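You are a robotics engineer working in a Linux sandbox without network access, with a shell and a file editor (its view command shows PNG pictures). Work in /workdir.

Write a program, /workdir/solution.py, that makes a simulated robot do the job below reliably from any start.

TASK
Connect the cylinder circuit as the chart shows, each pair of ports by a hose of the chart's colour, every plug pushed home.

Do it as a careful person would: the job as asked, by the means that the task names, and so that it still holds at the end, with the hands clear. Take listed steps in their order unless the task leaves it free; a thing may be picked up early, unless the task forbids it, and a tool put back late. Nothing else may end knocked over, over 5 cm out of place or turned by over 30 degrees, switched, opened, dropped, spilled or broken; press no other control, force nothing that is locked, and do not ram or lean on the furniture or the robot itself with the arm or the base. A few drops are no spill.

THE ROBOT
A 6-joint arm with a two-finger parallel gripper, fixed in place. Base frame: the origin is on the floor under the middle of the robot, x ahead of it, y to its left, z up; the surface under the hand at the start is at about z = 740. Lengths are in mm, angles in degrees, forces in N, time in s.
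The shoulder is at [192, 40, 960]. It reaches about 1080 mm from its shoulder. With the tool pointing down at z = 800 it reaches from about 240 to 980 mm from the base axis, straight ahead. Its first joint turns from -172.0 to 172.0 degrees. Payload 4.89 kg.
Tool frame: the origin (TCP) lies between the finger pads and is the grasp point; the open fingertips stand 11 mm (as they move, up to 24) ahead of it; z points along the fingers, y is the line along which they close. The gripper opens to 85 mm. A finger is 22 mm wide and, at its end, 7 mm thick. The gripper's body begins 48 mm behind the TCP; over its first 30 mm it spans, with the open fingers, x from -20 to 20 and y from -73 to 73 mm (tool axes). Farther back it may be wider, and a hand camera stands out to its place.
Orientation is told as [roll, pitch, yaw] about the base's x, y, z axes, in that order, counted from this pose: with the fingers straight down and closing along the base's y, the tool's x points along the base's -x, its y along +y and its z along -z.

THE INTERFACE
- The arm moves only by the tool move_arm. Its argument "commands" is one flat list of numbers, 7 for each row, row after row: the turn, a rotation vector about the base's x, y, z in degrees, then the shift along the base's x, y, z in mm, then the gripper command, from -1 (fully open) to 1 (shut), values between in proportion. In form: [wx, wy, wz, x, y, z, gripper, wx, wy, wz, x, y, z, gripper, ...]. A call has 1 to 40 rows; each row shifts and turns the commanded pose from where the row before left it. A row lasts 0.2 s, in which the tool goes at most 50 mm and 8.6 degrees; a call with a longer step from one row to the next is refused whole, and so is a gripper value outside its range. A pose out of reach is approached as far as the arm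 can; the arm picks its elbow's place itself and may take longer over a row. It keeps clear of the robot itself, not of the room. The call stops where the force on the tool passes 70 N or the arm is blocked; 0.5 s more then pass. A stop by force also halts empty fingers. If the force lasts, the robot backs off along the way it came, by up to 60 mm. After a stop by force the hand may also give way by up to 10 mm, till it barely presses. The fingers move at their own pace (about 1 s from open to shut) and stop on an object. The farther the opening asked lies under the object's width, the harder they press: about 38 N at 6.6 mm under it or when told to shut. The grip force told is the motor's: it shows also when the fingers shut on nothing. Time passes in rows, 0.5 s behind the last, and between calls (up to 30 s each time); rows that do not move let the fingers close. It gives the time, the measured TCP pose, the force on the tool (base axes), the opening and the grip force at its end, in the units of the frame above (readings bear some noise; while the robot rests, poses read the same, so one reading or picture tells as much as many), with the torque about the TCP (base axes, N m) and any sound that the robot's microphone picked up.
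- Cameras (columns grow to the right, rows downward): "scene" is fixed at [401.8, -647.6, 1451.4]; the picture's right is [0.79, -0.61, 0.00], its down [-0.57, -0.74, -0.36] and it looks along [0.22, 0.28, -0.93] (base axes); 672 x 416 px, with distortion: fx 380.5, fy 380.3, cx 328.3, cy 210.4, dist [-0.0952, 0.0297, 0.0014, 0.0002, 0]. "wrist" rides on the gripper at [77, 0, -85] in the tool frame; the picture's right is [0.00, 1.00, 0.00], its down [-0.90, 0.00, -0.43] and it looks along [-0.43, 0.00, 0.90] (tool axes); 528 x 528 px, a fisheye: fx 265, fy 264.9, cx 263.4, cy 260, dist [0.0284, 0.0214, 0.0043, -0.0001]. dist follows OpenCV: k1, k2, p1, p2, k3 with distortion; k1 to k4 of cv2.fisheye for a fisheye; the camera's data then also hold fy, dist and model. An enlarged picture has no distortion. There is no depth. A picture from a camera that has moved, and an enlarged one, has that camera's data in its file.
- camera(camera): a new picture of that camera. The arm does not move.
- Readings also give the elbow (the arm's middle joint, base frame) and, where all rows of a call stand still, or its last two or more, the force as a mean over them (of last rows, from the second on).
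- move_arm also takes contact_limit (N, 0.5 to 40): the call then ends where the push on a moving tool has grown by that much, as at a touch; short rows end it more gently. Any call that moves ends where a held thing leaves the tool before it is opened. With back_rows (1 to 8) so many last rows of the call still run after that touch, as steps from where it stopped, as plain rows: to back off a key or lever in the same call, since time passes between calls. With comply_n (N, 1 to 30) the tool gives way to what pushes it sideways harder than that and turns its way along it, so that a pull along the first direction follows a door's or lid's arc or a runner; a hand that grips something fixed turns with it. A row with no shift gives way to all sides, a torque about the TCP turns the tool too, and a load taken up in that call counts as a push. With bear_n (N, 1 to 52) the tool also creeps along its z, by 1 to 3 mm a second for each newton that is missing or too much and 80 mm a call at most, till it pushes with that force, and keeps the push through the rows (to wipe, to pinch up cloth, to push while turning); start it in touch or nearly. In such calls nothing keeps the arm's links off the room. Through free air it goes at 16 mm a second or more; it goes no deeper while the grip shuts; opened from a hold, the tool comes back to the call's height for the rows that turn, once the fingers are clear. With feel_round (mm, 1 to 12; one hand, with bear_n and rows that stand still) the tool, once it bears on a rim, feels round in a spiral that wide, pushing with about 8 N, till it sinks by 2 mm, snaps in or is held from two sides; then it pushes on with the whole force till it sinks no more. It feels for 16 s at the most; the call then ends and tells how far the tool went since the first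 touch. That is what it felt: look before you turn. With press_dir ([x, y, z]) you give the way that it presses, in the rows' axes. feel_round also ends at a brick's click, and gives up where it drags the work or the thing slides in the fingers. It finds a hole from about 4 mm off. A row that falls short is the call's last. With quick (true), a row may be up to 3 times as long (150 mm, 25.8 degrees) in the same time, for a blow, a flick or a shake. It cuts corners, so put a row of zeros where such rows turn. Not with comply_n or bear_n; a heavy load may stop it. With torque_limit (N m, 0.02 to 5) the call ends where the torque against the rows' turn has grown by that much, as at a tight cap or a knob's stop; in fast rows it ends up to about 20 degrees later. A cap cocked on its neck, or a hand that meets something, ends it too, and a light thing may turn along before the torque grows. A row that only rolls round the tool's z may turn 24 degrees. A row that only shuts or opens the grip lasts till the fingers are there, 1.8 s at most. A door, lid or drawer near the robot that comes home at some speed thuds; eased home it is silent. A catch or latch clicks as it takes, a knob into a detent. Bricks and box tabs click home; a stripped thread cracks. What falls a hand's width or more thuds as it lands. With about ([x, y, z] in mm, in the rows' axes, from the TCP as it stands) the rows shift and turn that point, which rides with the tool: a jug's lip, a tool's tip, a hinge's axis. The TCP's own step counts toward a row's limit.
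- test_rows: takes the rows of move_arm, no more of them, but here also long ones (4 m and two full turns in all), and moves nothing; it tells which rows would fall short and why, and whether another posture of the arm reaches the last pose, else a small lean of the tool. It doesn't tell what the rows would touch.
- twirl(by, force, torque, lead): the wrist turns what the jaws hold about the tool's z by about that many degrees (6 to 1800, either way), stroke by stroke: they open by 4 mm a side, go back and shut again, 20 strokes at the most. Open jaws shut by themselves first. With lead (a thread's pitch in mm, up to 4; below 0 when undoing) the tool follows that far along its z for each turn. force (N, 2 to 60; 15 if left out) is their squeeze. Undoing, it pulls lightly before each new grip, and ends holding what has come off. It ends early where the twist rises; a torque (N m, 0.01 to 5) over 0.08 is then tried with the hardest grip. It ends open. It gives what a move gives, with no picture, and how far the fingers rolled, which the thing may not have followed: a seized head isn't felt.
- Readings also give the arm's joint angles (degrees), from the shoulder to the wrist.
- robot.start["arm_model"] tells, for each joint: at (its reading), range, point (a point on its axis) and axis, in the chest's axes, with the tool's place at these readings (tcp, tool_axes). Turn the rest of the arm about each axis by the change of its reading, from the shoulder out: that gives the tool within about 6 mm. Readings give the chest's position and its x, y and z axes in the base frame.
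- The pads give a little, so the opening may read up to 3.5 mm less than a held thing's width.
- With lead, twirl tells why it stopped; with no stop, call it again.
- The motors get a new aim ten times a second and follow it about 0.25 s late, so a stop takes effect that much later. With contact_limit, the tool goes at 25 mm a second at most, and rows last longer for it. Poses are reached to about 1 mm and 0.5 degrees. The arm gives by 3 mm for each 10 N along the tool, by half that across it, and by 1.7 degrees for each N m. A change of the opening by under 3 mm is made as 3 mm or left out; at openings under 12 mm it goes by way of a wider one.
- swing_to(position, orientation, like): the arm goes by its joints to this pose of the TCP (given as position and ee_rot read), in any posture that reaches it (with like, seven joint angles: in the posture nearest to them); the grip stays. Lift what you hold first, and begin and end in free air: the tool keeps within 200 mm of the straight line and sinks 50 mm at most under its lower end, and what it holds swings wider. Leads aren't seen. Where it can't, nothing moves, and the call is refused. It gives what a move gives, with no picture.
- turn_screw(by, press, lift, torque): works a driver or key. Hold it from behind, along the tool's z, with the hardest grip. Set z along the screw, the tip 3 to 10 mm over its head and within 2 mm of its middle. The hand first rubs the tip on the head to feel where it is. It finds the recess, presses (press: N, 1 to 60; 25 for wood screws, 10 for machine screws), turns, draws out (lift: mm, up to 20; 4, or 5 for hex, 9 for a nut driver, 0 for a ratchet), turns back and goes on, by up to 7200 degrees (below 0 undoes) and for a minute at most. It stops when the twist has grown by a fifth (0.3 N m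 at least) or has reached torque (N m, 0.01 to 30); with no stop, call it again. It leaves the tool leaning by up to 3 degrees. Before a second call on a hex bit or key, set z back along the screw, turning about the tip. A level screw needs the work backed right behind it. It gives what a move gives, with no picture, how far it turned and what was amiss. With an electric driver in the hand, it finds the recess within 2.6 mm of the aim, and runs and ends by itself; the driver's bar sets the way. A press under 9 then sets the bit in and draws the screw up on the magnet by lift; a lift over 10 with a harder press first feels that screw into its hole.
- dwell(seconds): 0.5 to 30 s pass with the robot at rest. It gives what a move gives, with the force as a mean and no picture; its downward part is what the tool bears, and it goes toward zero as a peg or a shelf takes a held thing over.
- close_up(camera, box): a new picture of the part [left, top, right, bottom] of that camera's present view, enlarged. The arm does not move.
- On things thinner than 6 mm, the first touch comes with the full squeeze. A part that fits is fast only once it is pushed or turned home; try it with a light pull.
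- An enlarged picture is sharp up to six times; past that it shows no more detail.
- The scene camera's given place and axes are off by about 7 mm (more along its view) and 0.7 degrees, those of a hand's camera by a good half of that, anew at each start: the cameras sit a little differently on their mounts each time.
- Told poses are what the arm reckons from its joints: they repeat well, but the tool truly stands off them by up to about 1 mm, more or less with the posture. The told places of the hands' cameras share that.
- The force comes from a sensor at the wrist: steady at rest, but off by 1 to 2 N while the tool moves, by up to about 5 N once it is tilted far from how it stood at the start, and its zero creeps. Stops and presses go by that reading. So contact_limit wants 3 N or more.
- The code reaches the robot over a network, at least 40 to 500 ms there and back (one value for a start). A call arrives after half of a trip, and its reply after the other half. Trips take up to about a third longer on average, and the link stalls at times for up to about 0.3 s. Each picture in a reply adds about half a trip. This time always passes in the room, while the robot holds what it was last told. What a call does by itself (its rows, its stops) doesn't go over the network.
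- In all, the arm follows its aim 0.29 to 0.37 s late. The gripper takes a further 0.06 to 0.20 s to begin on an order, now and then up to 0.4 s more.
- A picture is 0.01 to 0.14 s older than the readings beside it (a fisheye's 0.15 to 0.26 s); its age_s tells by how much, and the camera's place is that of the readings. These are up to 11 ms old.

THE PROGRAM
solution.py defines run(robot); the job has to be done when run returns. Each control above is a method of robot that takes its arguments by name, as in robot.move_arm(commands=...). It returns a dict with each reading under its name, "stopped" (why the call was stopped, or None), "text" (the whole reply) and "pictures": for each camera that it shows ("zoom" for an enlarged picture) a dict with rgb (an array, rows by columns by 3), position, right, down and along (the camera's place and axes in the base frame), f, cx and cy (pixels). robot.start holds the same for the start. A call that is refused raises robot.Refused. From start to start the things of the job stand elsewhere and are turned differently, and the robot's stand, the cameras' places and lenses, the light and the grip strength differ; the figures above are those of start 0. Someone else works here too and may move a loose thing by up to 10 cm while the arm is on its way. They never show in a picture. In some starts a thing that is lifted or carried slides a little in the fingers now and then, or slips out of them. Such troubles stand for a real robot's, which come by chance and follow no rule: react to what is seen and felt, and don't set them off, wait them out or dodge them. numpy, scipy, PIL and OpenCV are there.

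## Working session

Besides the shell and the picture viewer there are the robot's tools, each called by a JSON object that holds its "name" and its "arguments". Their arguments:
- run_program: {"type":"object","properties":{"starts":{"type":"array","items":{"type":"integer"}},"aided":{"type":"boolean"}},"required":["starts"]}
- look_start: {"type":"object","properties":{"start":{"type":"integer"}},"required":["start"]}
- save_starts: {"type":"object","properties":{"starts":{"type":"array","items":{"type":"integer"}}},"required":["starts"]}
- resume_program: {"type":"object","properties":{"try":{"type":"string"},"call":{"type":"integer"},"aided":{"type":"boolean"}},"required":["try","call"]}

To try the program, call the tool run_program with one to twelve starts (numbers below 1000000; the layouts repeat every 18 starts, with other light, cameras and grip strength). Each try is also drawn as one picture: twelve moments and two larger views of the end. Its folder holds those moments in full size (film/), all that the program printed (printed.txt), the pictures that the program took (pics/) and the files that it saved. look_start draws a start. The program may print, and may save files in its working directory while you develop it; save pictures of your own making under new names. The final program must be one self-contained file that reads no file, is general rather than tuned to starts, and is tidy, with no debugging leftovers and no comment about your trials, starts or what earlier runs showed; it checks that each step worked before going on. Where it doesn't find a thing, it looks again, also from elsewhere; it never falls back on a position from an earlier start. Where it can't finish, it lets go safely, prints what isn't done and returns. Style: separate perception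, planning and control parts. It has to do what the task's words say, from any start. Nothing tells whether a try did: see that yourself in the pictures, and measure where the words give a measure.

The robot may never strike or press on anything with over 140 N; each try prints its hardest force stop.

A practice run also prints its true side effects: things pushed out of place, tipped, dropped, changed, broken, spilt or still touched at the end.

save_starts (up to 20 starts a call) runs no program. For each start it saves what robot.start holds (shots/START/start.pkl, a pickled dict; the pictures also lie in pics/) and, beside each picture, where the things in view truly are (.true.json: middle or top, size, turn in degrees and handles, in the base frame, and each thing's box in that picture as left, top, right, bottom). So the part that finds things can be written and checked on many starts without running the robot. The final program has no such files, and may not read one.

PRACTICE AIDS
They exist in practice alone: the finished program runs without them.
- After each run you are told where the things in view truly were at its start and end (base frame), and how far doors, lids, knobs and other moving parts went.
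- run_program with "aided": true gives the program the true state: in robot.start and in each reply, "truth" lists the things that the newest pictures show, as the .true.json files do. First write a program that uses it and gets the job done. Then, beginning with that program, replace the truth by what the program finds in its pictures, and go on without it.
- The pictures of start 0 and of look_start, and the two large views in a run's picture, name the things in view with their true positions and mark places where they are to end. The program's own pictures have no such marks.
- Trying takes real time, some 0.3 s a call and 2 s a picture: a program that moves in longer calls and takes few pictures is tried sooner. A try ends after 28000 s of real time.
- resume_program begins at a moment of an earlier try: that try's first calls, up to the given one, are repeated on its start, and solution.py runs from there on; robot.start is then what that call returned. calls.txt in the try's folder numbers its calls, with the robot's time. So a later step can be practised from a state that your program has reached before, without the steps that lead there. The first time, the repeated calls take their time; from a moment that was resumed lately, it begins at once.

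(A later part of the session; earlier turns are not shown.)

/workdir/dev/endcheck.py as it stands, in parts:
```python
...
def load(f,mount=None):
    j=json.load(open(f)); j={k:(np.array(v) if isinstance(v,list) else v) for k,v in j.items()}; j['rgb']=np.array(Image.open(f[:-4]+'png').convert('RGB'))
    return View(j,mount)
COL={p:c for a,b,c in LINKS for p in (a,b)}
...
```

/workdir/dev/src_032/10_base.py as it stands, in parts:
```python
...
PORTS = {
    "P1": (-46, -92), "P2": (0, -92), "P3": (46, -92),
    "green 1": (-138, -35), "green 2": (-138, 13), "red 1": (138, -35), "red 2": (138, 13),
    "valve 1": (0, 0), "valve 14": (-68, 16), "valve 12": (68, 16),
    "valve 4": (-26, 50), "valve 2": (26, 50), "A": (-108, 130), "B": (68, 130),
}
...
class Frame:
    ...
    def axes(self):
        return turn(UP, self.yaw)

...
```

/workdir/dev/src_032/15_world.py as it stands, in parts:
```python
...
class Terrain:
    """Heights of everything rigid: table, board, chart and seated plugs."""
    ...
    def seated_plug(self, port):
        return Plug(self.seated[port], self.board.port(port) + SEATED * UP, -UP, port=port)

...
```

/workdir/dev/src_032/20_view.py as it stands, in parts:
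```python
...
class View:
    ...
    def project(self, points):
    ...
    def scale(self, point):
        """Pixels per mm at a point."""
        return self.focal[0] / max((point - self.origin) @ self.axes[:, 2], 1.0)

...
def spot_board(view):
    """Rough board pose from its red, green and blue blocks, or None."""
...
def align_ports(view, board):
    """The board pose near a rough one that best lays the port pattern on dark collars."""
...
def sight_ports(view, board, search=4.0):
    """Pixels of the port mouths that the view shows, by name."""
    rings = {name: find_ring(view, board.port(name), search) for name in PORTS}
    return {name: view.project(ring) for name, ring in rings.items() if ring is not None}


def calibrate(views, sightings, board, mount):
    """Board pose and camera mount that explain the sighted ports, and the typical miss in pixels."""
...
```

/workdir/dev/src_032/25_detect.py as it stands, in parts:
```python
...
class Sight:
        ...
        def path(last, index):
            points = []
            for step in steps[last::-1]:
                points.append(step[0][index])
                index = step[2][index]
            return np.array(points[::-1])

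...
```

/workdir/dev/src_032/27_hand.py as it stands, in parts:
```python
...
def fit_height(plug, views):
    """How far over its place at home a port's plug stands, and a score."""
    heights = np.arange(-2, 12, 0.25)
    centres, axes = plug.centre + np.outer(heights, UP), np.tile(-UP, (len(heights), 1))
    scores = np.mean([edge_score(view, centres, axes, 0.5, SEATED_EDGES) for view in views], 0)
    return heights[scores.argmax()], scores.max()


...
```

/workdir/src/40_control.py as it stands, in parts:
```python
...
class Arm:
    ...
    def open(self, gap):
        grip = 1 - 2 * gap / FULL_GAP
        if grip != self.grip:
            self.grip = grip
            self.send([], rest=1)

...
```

{"name": "run_program", "arguments": {"starts": [109,111,113,114,115,117,119,121,122,124,125,126], "aided": false}}

```text
start 109: the program ran to its end; ended at 1908 s after 650 calls; force stops 0; side effects: none; picture: runs/032_start109/film.png
truly, at the start (base frame, mm): blue hose middle [736.0, -98.0, 743.0]; blue hose plug middle [660.0, -163.0, 747.0], turned -33.0 degrees; blue hose plug middle [695.0, -189.0, 747.0], turned 142.0 degrees; yellow hose middle [725.0, -212.0, 745.0]; yellow hose plug middle [629.0, -239.0, 747.0], turned -59.0 degrees; yellow hose plug middle [652.0, -276.0, 747.0], turned 121.0 degrees; blue hose middle [772.0, -230.0, 743.0]; blue hose plug middle [738.0, -324.0, 747.0], turned -2.0 degrees; blue hose plug middle [781.0, -329.0, 747.0], turned 172.0 degrees; black hose middle [873.0, -361.0, 743.0]; black hose plug middle [785.0, -408.0, 747.0], turned -47.0 degrees; black hose plug middle [814.0, -441.0, 747.0], turned 130.0 degrees; blue hose middle [215.0, -675.0, 743.0]; blue hose plug middle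 [277.0, -598.0, 747.0], turned 122.0 degrees; blue hose plug middle [305.0, -633.0, 747.0], turned 128.0 degrees; yellow hose middle [296.0, -727.0, 743.0]
truly, at the end (base frame, mm): blue hose middle [583.0, -325.0, 817.0]; blue hose plug middle [507.0, -371.0, 799.0], turned 75.0 degrees; blue hose plug middle [612.0, -346.0, 799.0], turned -171.0 degrees; yellow hose middle [659.0, -434.0, 863.0]; yellow hose plug middle [599.0, -432.0, 799.0], turned 154.0 degrees; yellow hose plug middle [646.0, -380.0, 799.0], turned -139.0 degrees; blue hose middle [494.0, -461.0, 875.0]; blue hose plug middle [475.0, -404.0, 799.0], turned -1.0 degrees; blue hose plug middle [540.0, -469.0, 799.0], turned 92.0 degrees; black hose middle [634.0, -483.0, 814.0]; black hose plug middle [708.0, -484.0, 799.0], turned -131.0 degrees; black hose plug middle [593.0, -486.0, 799.0], turned 147.0 degrees; blue hose middle [458.0, -496.0, 864.0]; blue hose plug middle [417.0, -541.0, 799.0], turned -60.0 degrees; blue hose plug middle [442.0, -436.0, 799.0], turned -101.0 degrees; yellow hose middle [517.0, -546.0, 810.0]

start 111: the program ran to its end; ended at 1837 s after 706 calls; force stops 0; side effects: none; picture: runs/032_start111/film.png
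truly, at the start (base frame, mm): blue hose middle [677.0, -25.0, 743.0]; blue hose plug middle [599.0, -87.0, 747.0], turned -35.0 degrees; blue hose plug middle [634.0, -114.0, 747.0], turned 141.0 degrees; yellow hose middle [745.0, -93.0, 743.0]; yellow hose plug middle [664.0, -150.0, 747.0], turned -41.0 degrees; yellow hose plug middle [696.0, -180.0, 747.0], turned 137.0 degrees; blue hose middle [786.0, -148.0, 743.0]; blue hose plug middle [714.0, -216.0, 747.0], turned -30.0 degrees; blue hose plug middle [750.0, -241.0, 747.0], turned 146.0 degrees; black hose middle [837.0, -218.0, 743.0]; black hose plug middle [777.0, -297.0, 747.0], turned -22.0 degrees; black hose plug middle [817.0, -316.0, 747.0], turned 154.0 degrees; blue hose middle [216.0, -517.0, 743.0]; blue hose plug middle [284.0, -445.0, 747.0], turned 118.0 degrees; blue hose plug middle [309.0, -482.0, 747.0], turned 123.0 degrees; yellow hose middle [235.0, -650.0, 745.0]
truly, at the end (base frame, mm): blue hose middle [535.0, -280.0, 873.0]; blue hose plug middle [472.0, -265.0, 799.0], turned 70.0 degrees; blue hose plug middle [577.0, -240.0, 799.0], turned 159.0 degrees; yellow hose middle [624.0, -343.0, 843.0]; yellow hose plug middle [611.0, -274.0, 799.0], turned 58.0 degrees; yellow hose plug middle [564.0, -326.0, 799.0], turned 133.0 degrees; blue hose middle [523.0, -325.0, 834.0]; blue hose plug middle [439.0, -298.0, 799.0], turned 71.0 degrees; blue hose plug middle [504.0, -363.0, 799.0], turned 140.0 degrees; black hose middle [615.0, -337.0, 818.0]; black hose plug middle [558.0, -380.0, 799.0], turned -149.0 degrees; black hose plug middle [673.0, -378.0, 799.0], turned 63.0 degrees; blue hose middle [436.0, -397.0, 845.0]; blue hose plug middle [407.0, -330.0, 799.0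], turned 42.0 degrees; blue hose plug middle [382.0, -436.0, 799.0], turned -59.0 degrees; yellow hose middle [414.0, -456.0, 812.0]

start 113: the program ran to its end; ended at 1826 s after 619 calls; force stops 0; side effects: none; picture: runs/032_start113/film.png
truly, at the start (base frame, mm): blue hose middle [699.0, 8.0, 743.0]; blue hose plug middle [622.0, -55.0, 747.0], turned -34.0 degrees; blue hose plug middle [657.0, -82.0, 747.0], turned 141.0 degrees; yellow hose middle [758.0, -76.0, 743.0]; yellow hose plug middle [671.0, -124.0, 747.0], turned -47.0 degrees; yellow hose plug middle [700.0, -156.0, 747.0], turned 131.0 degrees; blue hose middle [837.0, -76.0, 743.0]; blue hose plug middle [765.0, -145.0, 747.0], turned -30.0 degrees; blue hose plug middle [802.0, -169.0, 747.0], turned 146.0 degrees; black hose middle [959.0, -209.0, 743.0]; black hose plug middle [868.0, -249.0, 747.0], turned -52.0 degrees; black hose plug middle [894.0, -284.0, 747.0], turned 125.0 degrees; blue hose middle [184.0, -512.0, 743.0]; blue hose plug middle [263.0, -452.0, 747.0], turned 108.0 degrees; blue hose plug middle [281.0, -493.0, 747.0], turned 114.0 degrees; yellow hose middle [259.0, -570.0, 743.0]
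truly, at the end (base frame, mm): blue hose middle [521.0, -311.0, 876.0]; blue hose plug middle [540.0, -327.0, 799.0], turned 49.0 degrees; blue hose plug middle [475.0, -262.0, 799.0], turned -130.0 degrees; yellow hose middle [586.0, -266.0, 811.0]; yellow hose plug middle [647.0, -239.0, 799.0], turned -89.0 degrees; yellow hose plug middle [599.0, -291.0, 799.0], turned 151.0 degrees; blue hose middle [566.0, -239.0, 875.0]; blue hose plug middle [612.0, -205.0, 799.0], turned 179.0 degrees; blue hose plug middle [507.0, -230.0, 799.0], turned -101.0 degrees; black hose middle [651.0, -348.0, 805.0]; black hose plug middle [708.0, -343.0, 799.0], turned -170.0 degrees; black hose plug middle [593.0, -344.0, 799.0], turned 156.0 degrees; blue hose middle [406.0, -379.0, 819.0]; blue hose plug middle [442.0, -295.0, 799.0], turned 51.0 degrees; blue hose plug middle [417.0, -400.0, 799.0], turned -90.0 degrees; yellow hose middle [503.0, -461.0, 837.0]

start 114: the program ran to its end; ended at 1754 s after 669 calls; force stops 0; side effects: none; picture: runs/032_start114/film.png
truly, at the start (base frame, mm): blue hose middle [658.0, 17.0, 743.0]; blue hose plug middle [598.0, -62.0, 747.0], turned 150.0 degrees; blue hose plug middle [638.0, -80.0, 747.0], turned 155.0 degrees; yellow hose middle [782.0, -44.0, 743.0]; yellow hose plug middle [695.0, -92.0, 747.0], turned -47.0 degrees; yellow hose plug middle [725.0, -124.0, 747.0], turned 131.0 degrees; blue hose middle [800.0, -128.0, 743.0]; blue hose plug middle [715.0, -180.0, 747.0], turned -41.0 degrees; blue hose plug middle [746.0, -212.0, 747.0], turned 134.0 degrees; black hose middle [919.0, -174.0, 743.0]; black hose plug middle [823.0, -200.0, 747.0], turned -60.0 degrees; black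 hose plug middle [844.0, -239.0, 747.0], turned 117.0 degrees; blue hose middle [251.0, -481.0, 743.0]; blue hose plug middle [273.0, -384.0, 747.0], turned 149.0 degrees; blue hose plug middle [313.0, -403.0, 747.0], turned 154.0 degrees; yellow hose middle [333.0, -578.0, 745.0]
truly, at the end (base frame, mm): blue hose middle [582.0, -183.0, 816.0]; blue hose plug middle [507.0, -230.0, 799.0], turned 74.0 degrees; blue hose plug middle [612.0, -205.0, 799.0], turned -168.0 degrees; yellow hose middle [655.0, -302.0, 851.0]; yellow hose plug middle [646.0, -239.0, 799.0], turned -160.0 degrees; yellow hose plug middle [599.0, -291.0, 799.0], turned -136.0 degrees; blue hose middle [495.0, -343.0, 821.0]; blue hose plug middle [540.0, -327.0, 799.0], turned 87.0 degrees; blue hose plug middle [475.0, -262.0, 799.0], turned -161.0 degrees; black hose middle [640.0, -334.0, 813.0]; black hose plug middle [708.0, -343.0, 799.0], turned -142.0 degrees; black hose plug middle [593.0, -344.0, 799.0], turned 154.0 degrees; blue hose middle [391.0, -369.0, 824.0]; blue hose plug middle [442.0, -295.0, 799.0], turned -4.0 degrees; blue hose plug middle [417.0, -400.0, 799.0], turned -100.0 degrees; yellow hose middle [513.0, -445.0, 852.0]

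start 115: the program ran to its end; ended at 1784 s after 638 calls; force stops 0; side effects: none; picture: runs/032_start115/film.png
truly, at the start (base frame, mm): blue hose middle [736.0, -8.0, 743.0]; blue hose plug middle [642.0, -40.0, 747.0], turned -55.0 degrees; blue hose plug middle [665.0, -77.0, 747.0], turned 121.0 degrees; yellow hose middle [785.0, -80.0, 743.0]; yellow hose plug middle [691.0, -111.0, 747.0], turned -58.0 degrees; yellow hose plug middle [714.0, -149.0, 747.0], turned 120.0 degrees; blue hose middle [843.0, -108.0, 743.0]; blue hose plug middle [760.0, -163.0, 747.0], turned -40.0 degrees; blue hose plug middle [791.0, -194.0, 747.0], turned 135.0 degrees; black hose middle [915.0, -193.0, 743.0]; black hose plug middle [861.0, -277.0, 747.0], turned -18.0 degrees; black hose plug middle [903.0, -292.0, 747.0], turned 159.0 degrees; blue hose middle [261.0, -519.0, 747.0]; blue hose plug middle [276.0, -422.0, 747.0], turned -33.0 degrees; blue hose plug middle [317.0, -437.0, 747.0], turned -19.0 degrees; yellow hose middle [238.0, -491.0, 743.0]
truly, at the end (base frame, mm): blue hose middle [583.0, -184.0, 817.0]; blue hose plug middle [507.0, -230.0, 798.0], turned 74.0 degrees; blue hose plug middle [612.0, -205.0, 799.0], turned -171.0 degrees; yellow hose middle [600.0, -245.0, 808.0]; yellow hose plug middle [599.0, -290.0, 799.0], turned 150.0 degrees; yellow hose plug middle [646.0, -239.0, 799.0], turned 77.0 degrees; blue hose middle [489.0, -345.0, 828.0]; blue hose plug middle [540.0, -327.0, 799.0], turned 90.0 degrees; blue hose plug middle [475.0, -262.0, 799.0], turned 151.0 degrees; black hose middle [658.0, -346.0, 806.0]; black hose plug middle [708.0, -343.0, 799.0], turned 170.0 degrees; black hose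 plug middle [593.0, -344.0, 799.0], turned 170.0 degrees; blue hose middle [470.0, -361.0, 849.0]; blue hose plug middle [442.0, -295.0, 799.0], turned 43.0 degrees; blue hose plug middle [417.0, -400.0, 799.0], turned -68.0 degrees; yellow hose middle [513.0, -445.0, 850.0]

start 117: the program ran to its end; ended at 1807 s after 711 calls; force stops 0; side effects: none; picture: runs/032_start117/film.png
truly, at the start (base frame, mm): blue hose middle [684.0, 67.0, 745.0]; blue hose plug middle [602.0, 9.0, 747.0], turned 137.0 degrees; blue hose plug middle [632.0, -16.0, 747.0], turned 142.0 degrees; yellow hose middle [690.0, -15.0, 743.0]; yellow hose plug middle [634.0, -93.0, 747.0], turned 159.0 degrees; yellow hose plug middle [673.0, -115.0, 747.0], turned 156.0 degrees; blue hose middle [825.0, -96.0, 743.0]; blue hose plug middle [729.0, -124.0, 747.0], turned -57.0 degrees; blue hose plug middle [751.0, -162.0, 747.0], turned 118.0 degrees; black hose middle [933.0, -202.0, 743.0]; black hose plug middle [835.0, -218.0, 747.0], turned -66.0 degrees; black hose plug middle [852.0, -259.0, 747.0], turned 111.0 degrees; blue hose middle [202.0, -456.0, 743.0]; blue hose plug middle [241.0, -365.0, 747.0], turned 138.0 degrees; blue hose plug middle [277.0, -391.0, 747.0], turned 143.0 degrees; yellow hose middle [266.0, -542.0, 743.0]
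truly, at the end (base frame, mm): blue hose middle [535.0, -170.0, 880.0]; blue hose plug middle [472.0, -194.0, 799.0], turned 69.0 degrees; blue hose plug middle [577.0, -169.0, 799.0], turned -177.0 degrees; yellow hose middle [574.0, -197.0, 837.0]; yellow hose plug middle [564.0, -255.0, 799.0], turned -139.0 degrees; yellow hose plug middle [611.0, -203.0, 799.0], turned 173.0 degrees; blue hose middle [474.0, -269.0, 887.0]; blue hose plug middle [504.0, -292.0, 799.0], turned 48.0 degrees; blue hose plug middle [439.0, -227.0, 799.0], turned -132.0 degrees; black hose middle [596.0, -297.0, 813.0]; black hose plug middle [673.0, -307.0, 799.0], turned -145.0 degrees; black hose plug middle [558.0, -309.0, 799.0], turned 141.0 degrees; blue hose middle [420.0, -326.0, 872.0]; blue hose plug middle [406.0, -260.0, 799.0], turned 61.0 degrees; blue hose plug middle [382.0, -365.0, 799.0], turned -80.0 degrees; yellow hose middle [474.0, -414.0, 842.0]

start 119: the program ran to its end; ended at 1930 s after 709 calls; force stops 0; side effects: none; picture: runs/032_start119/film.png
truly, at the start (base frame, mm): blue hose middle [698.0, -118.0, 743.0]; blue hose plug middle [621.0, -181.0, 747.0], turned -34.0 degrees; blue hose plug middle [656.0, -208.0, 747.0], turned 142.0 degrees; yellow hose middle [832.0, -124.0, 743.0]; yellow hose plug middle [756.0, -186.0, 747.0], turned -37.0 degrees; yellow hose plug middle [791.0, -213.0, 747.0], turned 141.0 degrees; blue hose middle [827.0, -224.0, 743.0]; blue hose plug middle [756.0, -292.0, 747.0], turned -30.0 degrees; blue hose plug middle [792.0, -317.0, 747.0], turned 146.0 degrees; black hose middle [908.0, -318.0, 743.0]; black hose plug middle [814.0, -350.0, 747.0], turned -56.0 degrees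; black hose plug middle [837.0, -387.0, 747.0], turned 120.0 degrees; blue hose middle [208.0, -621.0, 743.0]; blue hose plug middle [261.0, -538.0, 747.0], turned 128.0 degrees; blue hose plug middle [292.0, -570.0, 747.0], turned 134.0 degrees; yellow hose middle [336.0, -709.0, 743.0]
truly, at the end (base frame, mm): blue hose middle [608.0, -359.0, 863.0]; blue hose plug middle [542.0, -336.0, 798.0], turned 88.0 degrees; blue hose plug middle [648.0, -311.0, 799.0], turned 149.0 degrees; yellow hose middle [694.0, -406.0, 845.0]; yellow hose plug middle [634.0, -396.0, 799.0], turned 141.0 degrees; yellow hose plug middle [682.0, -345.0, 799.0], turned -170.0 degrees; blue hose middle [595.0, -390.0, 834.0]; blue hose plug middle [510.0, -368.0, 799.0], turned 130.0 degrees; blue hose plug middle [575.0, -434.0, 799.0], turned 145.0 degrees; black hose middle [669.0, -450.0, 817.0]; black hose plug middle [743.0, -449.0, 799.0], turned -125.0 degrees; black hose plug middle [629.0, -450.0, 799.0], turned 152.0 degrees; blue hose middle [427.0, -476.0, 827.0]; blue hose plug middle [477.0, -401.0, 799.0], turned 6.0 degrees; blue hose plug middle [453.0, -507.0, 799.0], turned -89.0 degrees; yellow hose middle [512.0, -467.0, 842.0]

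start 121: the program ran to its end; ended at 1883 s after 688 calls; force stops 0; side effects: none; picture: runs/032_start121/film.png
truly, at the start (base frame, mm): blue hose middle [788.0, -162.0, 743.0]; blue hose plug middle [693.0, -192.0, 747.0], turned -56.0 degrees; blue hose plug middle [716.0, -230.0, 747.0], turned 120.0 degrees; yellow hose middle [812.0, -256.0, 743.0]; yellow hose plug middle [720.0, -291.0, 747.0], turned -55.0 degrees; yellow hose plug middle [744.0, -328.0, 747.0], turned 123.0 degrees; blue hose middle [879.0, -325.0, 743.0]; blue hose plug middle [784.0, -354.0, 747.0], turned -57.0 degrees; blue hose plug middle [806.0, -392.0, 747.0], turned 119.0 degrees; black hose middle [970.0, -323.0, 743.0]; black hose plug middle [883.0, -371.0, 747.0], turned -48.0 degrees; black hose plug middle [912.0, -404.0, 747.0], turned 131.0 degrees; blue hose middle [279.0, -696.0, 743.0]; blue hose plug middle [338.0, -617.0, 747.0], turned 124.0 degrees; blue hose plug middle [367.0, -650.0, 747.0], turned 130.0 degrees; yellow hose middle [298.0, -773.0, 746.0]
truly, at the end (base frame, mm): blue hose middle [619.0, -361.0, 818.0]; blue hose plug middle [542.0, -406.0, 799.0], turned 78.0 degrees; blue hose plug middle [648.0, -382.0, 799.0], turned 179.0 degrees; yellow hose middle [698.0, -466.0, 852.0]; yellow hose plug middle [634.0, -467.0, 799.0], turned 84.0 degrees; yellow hose plug middle [682.0, -416.0, 799.0], turned -163.0 degrees; blue hose middle [564.0, -455.0, 811.0]; blue hose plug middle [510.0, -439.0, 799.0], turned -123.0 degrees; blue hose plug middle [575.0, -504.0, 799.0], turned 131.0 degrees; black hose middle [693.0, -499.0, 809.0]; black hose plug middle [629.0, -521.0, 799.0], turned -171.0 degrees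; black hose plug middle [743.0, -519.0, 798.0], turned 98.0 degrees; blue hose middle [494.0, -556.0, 848.0]; blue hose plug middle [453.0, -577.0, 799.0], turned -90.0 degrees; blue hose plug middle [478.0, -471.0, 799.0], turned -67.0 degrees; yellow hose middle [483.0, -573.0, 830.0]

start 122: the program ran to its end; ended at 1957 s after 773 calls; force stops 0; side effects: none; picture: runs/032_start122/film.png
truly, at the start (base frame, mm): blue hose middle [681.0, 102.0, 743.0]; blue hose plug middle [609.0, 33.0, 747.0], turned -29.0 degrees; blue hose plug middle [646.0, 9.0, 747.0], turned 146.0 degrees; yellow hose middle [753.0, 42.0, 743.0]; yellow hose plug middle [673.0, -15.0, 747.0], turned -40.0 degrees; yellow hose plug middle [706.0, -44.0, 747.0], turned 138.0 degrees; blue hose middle [826.0, -27.0, 743.0]; blue hose plug middle [754.0, -95.0, 747.0], turned -30.0 degrees; blue hose plug middle [790.0, -120.0, 747.0], turned 145.0 degrees; black hose middle [984.0, -60.0, 743.0]; black hose plug middle [888.0, -83.0, 747.0], turned -62.0 degrees; black hose plug middle [907.0, -123.0, 747.0], turned 115.0 degrees; blue hose middle [272.0, -367.0, 743.0]; blue hose plug middle [342.0, -297.0, 747.0], turned 116.0 degrees; blue hose plug middle [366.0, -335.0, 747.0], turned 121.0 degrees; yellow hose middle [354.0, -478.0, 743.0]
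truly, at the end (base frame, mm): blue hose middle [618.0, -76.0, 817.0]; blue hose plug middle [542.0, -124.0, 799.0], turned 84.0 degrees; blue hose plug middle [648.0, -99.0, 799.0], turned -169.0 degrees; yellow hose middle [627.0, -162.0, 810.0]; yellow hose plug middle [681.0, -133.0, 799.0], turned -108.0 degrees; yellow hose plug middle [634.0, -185.0, 799.0], turned 179.0 degrees; blue hose middle [536.0, -237.0, 812.0]; blue hose plug middle [575.0, -221.0, 799.0], turned 90.0 degrees; blue hose plug middle [510.0, -156.0, 799.0], turned -156.0 degrees; black hose middle [717.0, -210.0, 803.0]; black hose plug middle [629.0, -238.0, 799.0], turned 62.0 degrees; black hose plug middle [743.0, -237.0, 799.0], turned -127.0 degrees; blue hose middle [426.0, -262.0, 823.0]; blue hose plug middle [477.0, -189.0, 799.0], turned -4.0 degrees; blue hose plug middle [453.0, -294.0, 799.0], turned -101.0 degrees; yellow hose middle [550.0, -291.0, 844.0]

start 124: the program ran to its end; ended at 2029 s after 709 calls; force stops 0; side effects: none; picture: runs/032_start124/film.png
truly, at the start (base frame, mm): blue hose middle [812.0, -79.0, 743.0]; blue hose plug middle [713.0, -87.0, 747.0], turned 104.0 degrees; blue hose plug middle [726.0, -129.0, 747.0], turned 106.0 degrees; yellow hose middle [871.0, -116.0, 743.0]; yellow hose plug middle [776.0, -146.0, 747.0], turned -59.0 degrees; yellow hose plug middle [798.0, -184.0, 747.0], turned 118.0 degrees; blue hose middle [923.0, -122.0, 745.0]; blue hose plug middle [850.0, -189.0, 747.0], turned -48.0 degrees; blue hose plug middle [884.0, -214.0, 747.0], turned -34.0 degrees; black hose middle [1008.0, -239.0, 743.0]; black hose plug middle [910.0, -255.0, 747.0], turned -66.0 degrees; black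 hose plug middle [926.0, -296.0, 747.0], turned 111.0 degrees; blue hose middle [357.0, -584.0, 743.0]; blue hose plug middle [367.0, -486.0, 747.0], turned -14.0 degrees; blue hose plug middle [408.0, -500.0, 747.0], turned 161.0 degrees; yellow hose middle [414.0, -598.0, 747.0]
truly, at the end (base frame, mm): blue hose middle [613.0, -344.0, 885.0]; blue hose plug middle [646.0, -362.0, 799.0], turned 50.0 degrees; blue hose plug middle [581.0, -298.0, 799.0], turned -129.0 degrees; yellow hose middle [692.0, -303.0, 812.0]; yellow hose plug middle [752.0, -274.0, 799.0], turned -88.0 degrees; yellow hose plug middle [705.0, -326.0, 799.0], turned 161.0 degrees; blue hose middle [671.0, -272.0, 876.0]; blue hose plug middle [719.0, -240.0, 799.0], turned -179.0 degrees; blue hose plug middle [613.0, -265.0, 799.0], turned -56.0 degrees; black hose middle [759.0, -355.0, 806.0]; black hose plug middle [699.0, -379.0, 798.0], turned -166.0 degrees; black hose plug middle [814.0, -378.0, 798.0], turned 115.0 degrees; blue hose middle [562.0, -395.0, 872.0]; blue hose plug middle [548.0, -330.0, 799.0], turned 5.0 degrees; blue hose plug middle [523.0, -435.0, 799.0], turned -71.0 degrees; yellow hose middle [627.0, -464.0, 837.0]

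start 125: the program ran to its end; ended at 1846 s after 686 calls; force stops 0; side effects: none; picture: runs/032_start125/film.png
truly, at the start (base frame, mm): blue hose middle [756.0, 64.0, 743.0]; blue hose plug middle [679.0, 0.0, 747.0], turned -34.0 degrees; blue hose plug middle [714.0, -27.0, 747.0], turned 142.0 degrees; yellow hose middle [810.0, 19.0, 743.0]; yellow hose plug middle [751.0, -61.0, 747.0], turned -22.0 degrees; yellow hose plug middle [791.0, -78.0, 747.0], turned 156.0 degrees; blue hose middle [902.0, -99.0, 743.0]; blue hose plug middle [806.0, -128.0, 747.0], turned -57.0 degrees; blue hose plug middle [828.0, -166.0, 747.0], turned 119.0 degrees; black hose middle [967.0, -155.0, 743.0]; black hose plug middle [875.0, -194.0, 747.0], turned -52.0 degrees; black hose plug middle [901.0, -230.0, 747.0], turned 125.0 degrees; blue hose middle [269.0, -493.0, 743.0]; blue hose plug middle [298.0, -398.0, 747.0], turned 148.0 degrees; blue hose plug middle [336.0, -420.0, 747.0], turned 150.0 degrees; yellow hose middle [299.0, -515.0, 748.0]
truly, at the end (base frame, mm): blue hose middle [607.0, -214.0, 868.0]; blue hose plug middle [542.0, -195.0, 798.0], turned 80.0 degrees; blue hose plug middle [648.0, -170.0, 799.0], turned 160.0 degrees; yellow hose middle [623.0, -225.0, 808.0]; yellow hose plug middle [682.0, -204.0, 799.0], turned -87.0 degrees; yellow hose plug middle [634.0, -256.0, 799.0], turned 153.0 degrees; blue hose middle [564.0, -247.0, 877.0]; blue hose plug middle [575.0, -292.0, 799.0], turned 152.0 degrees; blue hose plug middle [510.0, -227.0, 799.0], turned -81.0 degrees; black hose middle [715.0, -279.0, 822.0]; black hose plug middle [629.0, -309.0, 799.0], turned 55.0 degrees; black hose plug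 middle [743.0, -308.0, 799.0], turned 175.0 degrees; blue hose middle [425.0, -332.0, 823.0]; blue hose plug middle [477.0, -259.0, 798.0], turned -5.0 degrees; blue hose plug middle [453.0, -365.0, 799.0], turned -108.0 degrees; yellow hose middle [539.0, -417.0, 840.0]

start 126: the program ran to its end; ended at 1703 s after 662 calls; force stops 0; side effects: none; picture: runs/032_start126/film.png
truly, at the start (base frame, mm): blue hose middle [753.0, 5.0, 743.0]; blue hose plug middle [657.0, -19.0, 747.0], turned -60.0 degrees; blue hose plug middle [676.0, -58.0, 747.0], turned 116.0 degrees; yellow hose middle [761.0, -62.0, 743.0]; yellow hose plug middle [677.0, -114.0, 747.0], turned -44.0 degrees; yellow hose plug middle [708.0, -146.0, 747.0], turned 134.0 degrees; blue hose middle [879.0, -106.0, 743.0]; blue hose plug middle [786.0, -140.0, 747.0], turned -53.0 degrees; blue hose plug middle [810.0, -177.0, 747.0], turned 122.0 degrees; black hose middle [946.0, -249.0, 743.0]; black hose plug middle [848.0, -264.0, 747.0], turned -67.0 degrees; black hose plug middle [863.0, -305.0, 747.0], turned 110.0 degrees; blue hose middle [210.0, -504.0, 743.0]; blue hose plug middle [265.0, -422.0, 747.0], turned 127.0 degrees; blue hose plug middle [296.0, -454.0, 747.0], turned 133.0 degrees; yellow hose middle [275.0, -587.0, 746.0]
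truly, at the end (base frame, mm): blue hose middle [584.0, -185.0, 816.0]; blue hose plug middle [507.0, -230.0, 799.0], turned 79.0 degrees; blue hose plug middle [613.0, -205.0, 799.0], turned -180.0 degrees; yellow hose middle [663.0, -296.0, 841.0]; yellow hose plug middle [599.0, -290.0, 799.0], turned 79.0 degrees; yellow hose plug middle [646.0, -239.0, 799.0], turned 160.0 degrees; blue hose middle [528.0, -262.0, 810.0]; blue hose plug middle [475.0, -262.0, 799.0], turned -129.0 degrees; blue hose plug middle [539.0, -327.0, 799.0], turned 64.0 degrees; black hose middle [680.0, -317.0, 816.0]; black hose plug middle [594.0, -344.0, 799.0], turned 62.0 degrees; black hose plug middle [708.0, -343.0, 799.0], turned 173.0 degrees; blue hose middle [390.0, -368.0, 824.0]; blue hose plug middle [442.0, -295.0, 799.0], turned -5.0 degrees; blue hose plug middle [417.0, -400.0, 799.0], turned -100.0 degrees; yellow hose middle [485.0, -419.0, 807.0]
```

```bash
cd /workdir; for r in runs/032_*; do echo "$r printed: [$(cat $r/printed.txt | head -3)]"; done; python3 dev/endcheck.py $(cd runs; ls -d 032_*); cmp solution.py runs/032_start126/solution.py && echo same-file
python3 - <<'E'
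import glob,cv2,numpy as np
ims=[]
for r in sorted(glob.glob('/workdir/runs/032_*')):
    im=cv2.imread(sorted(glob.glob(r+'/film/*.png'))[-1]); im=cv2.resize(im,(560,347),interpolation=cv2.INTER_AREA); cv2.putText(im,r[-3:],(5,22),0,.8,(0,0,255),2); ims.append(im)
cv2.imwrite('/workdir/dev/o2.png',np.vstack([np.hstack(ims[i:i+3]) for i in range(0,12,3)]))
E
```

```text
runs/032_start109 printed: []
runs/032_start111 printed: []
runs/032_start113 printed: []
runs/032_start114 printed: []
runs/032_start115 printed: []
runs/032_start117 printed: []
runs/032_start119 printed: []
runs/032_start121 printed: []
runs/032_start122 printed: []
runs/032_start124 printed: []
runs/032_start125 printed: []
runs/032_start126 printed: []
032_start109 miss 0.14 P1:+0.00 P2:-0.25 P3:-0.25 green 1:-0.25 green 2:-0.25 red 1:-0.25 red 2:-0.25 valve 1:+0.00 valve 14:+0.00 valve 12:-0.25 valve 4:-0.25 valve 2:+0.00 A:+0.00 B:-0.25
032_start111 miss 0.09 P1:+0.25 P2:-0.50 P3:+0.00 green 1:-0.25 green 2:-0.25 red 1:+0.25 red 2:-0.25 valve 1:-0.25 valve 14:-0.25 valve 12:-0.25 valve 4:-0.25 valve 2:-0.50 A:+0.50 B:+0.25
032_start113 miss 0.22 P1:-0.75 P2:-0.75 P3:-1.00 green 1:-0.75 green 2:+0.25 red 1:-0.50 red 2:-2.00 valve 1:+0.00 valve 14:-0.50 valve 12:-0.75 valve 4:+0.50 valve 2:-0.25 A:+1.00 B:-1.25
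032_start114 miss 0.08 P1:-0.75 P2:-0.75 P3:-0.50 green 1:-0.50 green 2:-0.75 red 1:-0.50 red 2:-0.75 valve 1:-0.25 valve 14:-0.75 valve 12:-0.75 valve 4:-0.50 valve 2:+0.25 A:-0.50 B:-0.50
032_start115 miss 0.08 P1:+0.25 P2:+0.00 P3:+0.00 green 1:-0.25 green 2:+0.25 red 1:+0.25 red 2:+0.00 valve 1:+0.00 valve 14:+0.00 valve 12:+0.00 valve 4:+0.00 valve 2:+0.00 A:+0.25 B:+0.00
032_start117 miss 0.15 P1:+0.25 P2:+0.00 P3:-0.25 green 1:+0.00 green 2:+0.00 red 1:-0.50 red 2:+0.00 valve 1:-0.25 valve 14:-0.25 valve 12:-0.25 valve 4:-0.25 valve 2:-0.50 A:-0.25 B:+0.00
032_start119 miss 0.10 P1:-0.75 P2:-0.75 P3:-0.50 green 1:-0.25 green 2:-0.50 red 1:-0.50 red 2:-0.25 valve 1:-0.50 valve 14:-0.75 valve 12:-1.00 valve 4:-0.25 valve 2:-0.25 A:-0.25 B:-0.25
032_start121 miss 0.15 P1:+0.25 P2:+0.25 P3:+0.00 green 1:+0.25 green 2:-0.50 red 1:-1.00 red 2:-1.00 valve 1:+0.25 valve 14:-0.50 valve 12:-0.50 valve 4:-0.25 valve 2:-0.50 A:-0.25 B:-0.25
032_start122 miss 0.15 P1:-0.50 P2:-0.50 P3:-0.25 green 1:-0.25 green 2:-0.75 red 1:-0.50 red 2:-1.25 valve 1:-0.25 valve 14:-0.75 valve 12:-0.50 valve 4:+0.25 valve 2:-0.50 A:+1.50 B:-1.25
032_start124 miss 0.06 P1:-0.25 P2:-0.50 P3:+0.00 green 1:-0.25 green 2:-0.50 red 1:-0.25 red 2:+0.75 valve 1:+0.00 valve 14:-0.25 valve 12:-0.50 valve 4:-0.25 valve 2:-0.25 A:+0.00 B:-0.25
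032_start125 miss 0.08 P1:+0.00 P2:+0.00 P3:-0.25 green 1:-0.25 green 2:-0.25 red 1:-0.25 red 2:+0.00 valve 1:+0.25 valve 14:-0.50 valve 12:-0.25 valve 4:+0.00 valve 2:+0.25 A:+0.25 B:-0.50
032_start126 miss 0.11 P1:+0.00 P2:+0.00 P3:+0.00 green 1:-0.25 green 2:-0.50 red 1:-0.25 red 2:+0.00 valve 1:+0.00 valve 14:+0.00 valve 12:+0.00 valve 4:+0.50 valve 2:+0.00 A:-0.25 B:+0.00
same-file
```

View /workdir/dev/o.png

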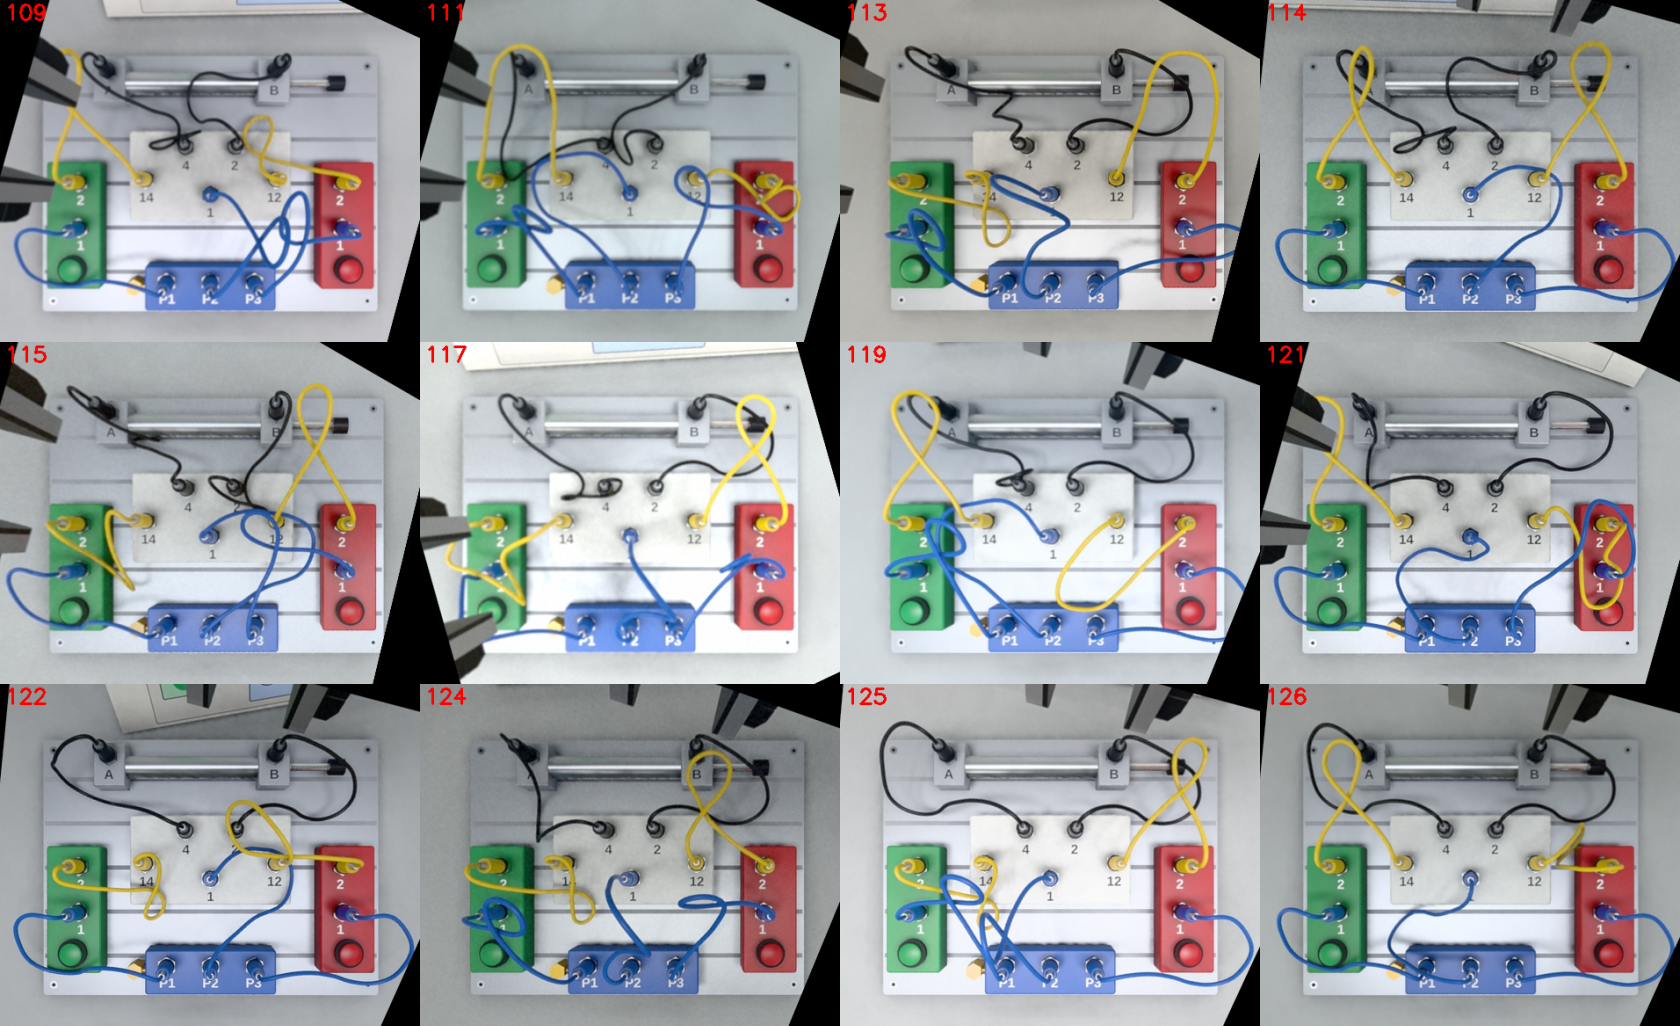

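View /workdir/dev/o2.png

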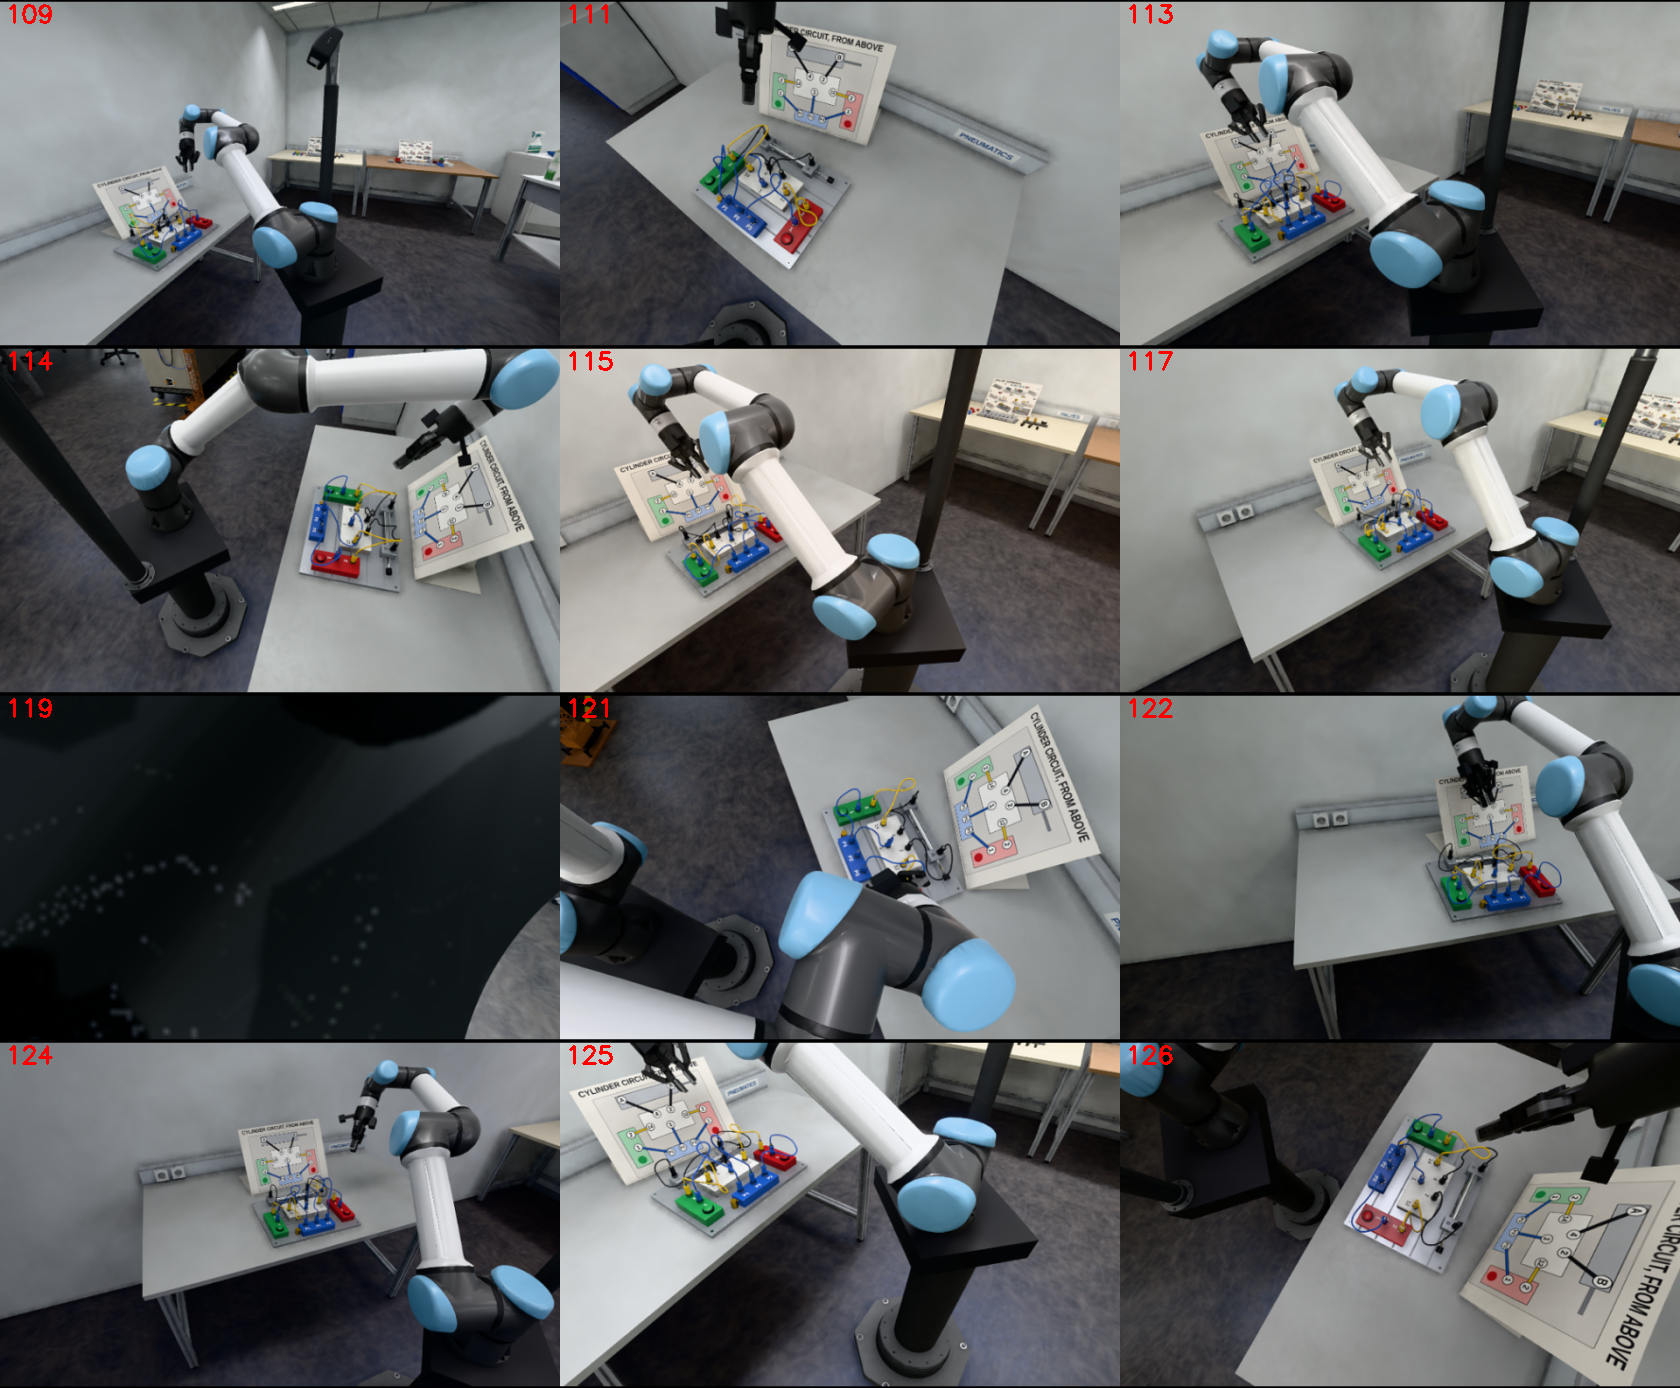

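```bash
cd /workdir; ls runs/032_start119/pics | head -12; cat runs/032_start119/pics/*scene.json | head -3; echo; ls runs/032_start119/pics | tail -2; cat runs/032_start119/pics/$(ls runs/032_start119/pics | grep json | tail -1); echo
cat > dev/t_cal.py <<'E'
src=open('/workdir/dev/endcheck.py').read().split('ims=[]')[0]; exec(src)
for run in sys.argv[1:]:
    fs=sorted(glob.glob(f'/workdir/runs/{run}/pics/*_zoom.json'),key=lambda f:int(os.path.basename(f).split('_')[0]))
    vs=[load(f) for f in fs[:5]]
    board=next(filter(None,(spot_board(v) for v in vs))); board=align_ports(vs[0],board)
    seen=[sight_ports(v,align_ports(v,board)) for v in vs]; mount=np.zeros(6); print(run,[os.path.basename(f)[:3] for f in fs[:7]],[len(s) for s in seen])
    for _ in range(4):
        board,mount,miss=calibrate(vs,seen,board,mount); seen=[sight_ports(v,board,2.0) for v in vs]; print(' ',board.origin,round(board.yaw,2),mount,round(miss,2),[len(s) for s in seen])
    T=Terrain(board,(-200,0)); T.seated=dict(COL); V=[load(f,mount) for f in fs]; out=[]
    for port in PORTS:
        p=T.seated_plug(port)
        def aimed(v):
            x,y=v.project(p.centre); return (p.centre-v.origin)@v.axes[:,2]>0 and abs(x-v.width/2)<45 and abs(y-v.height/2)<45 and v.scale(p.centre)>2.5
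        res=[]
        for i in [i for i in range(len(V)-2) if all(aimed(v) for v in V[i:i+3])]:
            for v in V[i:i+3]: v.target=p.centre
            res.append('%s:%+.2f/%.2f'%(os.path.basename(fs[i])[:3],*fit_height(p,V[i:i+3])))
        print('  ',port,*res)
E
python3 dev/t_cal.py 032_start113 032_start122
```

```text
000_scene.json
000_scene.png
000_wrist.json
000_wrist.png
002_scene.json
002_scene.png
004_wrist.json
004_wrist.png
007_zoom.json
007_zoom.png
009_zoom.json
009_zoom.png
{"position": [223.0, -502.3, 1291.8], "right": [-0.6171, -0.7869, 0.0], "down": [-0.7012, 0.5499, -0.4537], "along": [0.357, -0.28, -0.8911], "f": 246.8, "cx": 328.3, "cy": 210.4, "fy": 246.6, "dist": [-0.0952, 0.0297, 0.0014, 0.0002, 0], "model": "radial", "age_s": 0.044}{"position": [223.0, -502.3, 1291.8], "right": [-0.6171, -0.7869, 0.0], "down": [-0.7012, 0.5499, -0.4537], "along": [0.357, -0.28, -0.8911], "f": 246.8, "cx": 328.3, "cy": 210.4, "fy": 246.6, "dist": [-0.0952, 0.0297, 0.0014, 0.0002, 0], "model": "radial", "age_s": 0.028}
770_zoom.json
770_zoom.png
{"position": [430.4, -667.1, 1083.3], "right": [-0.8922, 0.3921, 0.2243], "down": [0.3869, 0.4069, 0.8275], "along": [0.2332, 0.825, -0.5147], "f": 1452.4, "cx": 260.0, "cy": 687.6, "age_s": 0.254}
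032_start113 ['007', '009', '012', '014', '017', '020', '022'] [11, 4, 8, 8, 10]
  [ 539.98 -326.65  790.46] -135.2 [-1.75 -4.59  3.66 -0.1  -0.46  0.  ] 0.17 [14, 13, 14, 13, 13]
  [ 540.08 -326.59  790.6 ] -135.57 [-1.5  -4.25  3.77 -0.02 -0.59  0.36] 0.22 [14, 13, 14, 13, 13]
  [ 540.08 -326.59  790.59] -135.58 [-1.53 -4.28  3.78 -0.03 -0.59  0.36] 0.22 [14, 13, 14, 13, 13]
  [ 540.08 -326.59  790.59] -135.57 [-1.5  -4.23  3.79 -0.02 -0.59  0.35] 0.22 [14, 13, 14, 13, 13]
   P1 590:-1.00/0.42
   P2 320:-0.75/0.46
   P3 676:-0.75/0.46
   green 1 584:-0.75/0.53
   green 2 408:+0.00/0.61
   red 1 669:-0.50/0.46
   red 2 498:-2.00/0.49
   valve 1 328:+0.00/0.57
   valve 14 415:-0.50/0.62
   valve 12 506:-0.75/0.55
   valve 4 138:+0.50/0.50
   valve 2 238:-0.25/0.54
   A 131:+1.00/0.53
   B 231:-1.25/0.44
032_start122 ['007', '009', '012', '014', '017', '019', '022'] [14, 10, 9, 12, 13]
  [ 574.96 -220.69  790.2 ] -135.63 [-1.86  0.01  0.75  0.14 -0.26  0.4 ] 0.16 [14, 13, 14, 12, 13]
  [ 574.96 -220.7   790.2 ] -135.59 [-1.95 -0.05  0.7   0.12 -0.23  0.37] 0.15 [14, 13, 14, 12, 13]
  [ 574.97 -220.7   790.2 ] -135.59 [-1.95 -0.08  0.69  0.12 -0.23  0.37] 0.16 [14, 13, 14, 12, 13]
  [ 574.97 -220.7   790.2 ] -135.6 [-1.95 -0.07  0.69  0.12 -0.23  0.38] 0.15 [14, 13, 14, 12, 13]
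   P1 746:-0.50/0.45
   P2 486:-0.50/0.48
   P3 835:-0.25/0.47
   green 1 740:-0.25/0.51
   green 2 567:-0.75/0.49
   red 1 828:-0.50/0.45
   red 2 655:-1.25/0.53
   valve 1 480:+0.00/0.60
   valve 14 573:-0.75/0.61
   valve 12 662:-0.50/0.56
   valve 4 160:+0.25/0.54
   valve 2 398:-0.50/0.51
   A 153:+1.75/0.48 199:+1.75/0.47 352:+1.25/0.44
   B 344:-1.00/0.41
```

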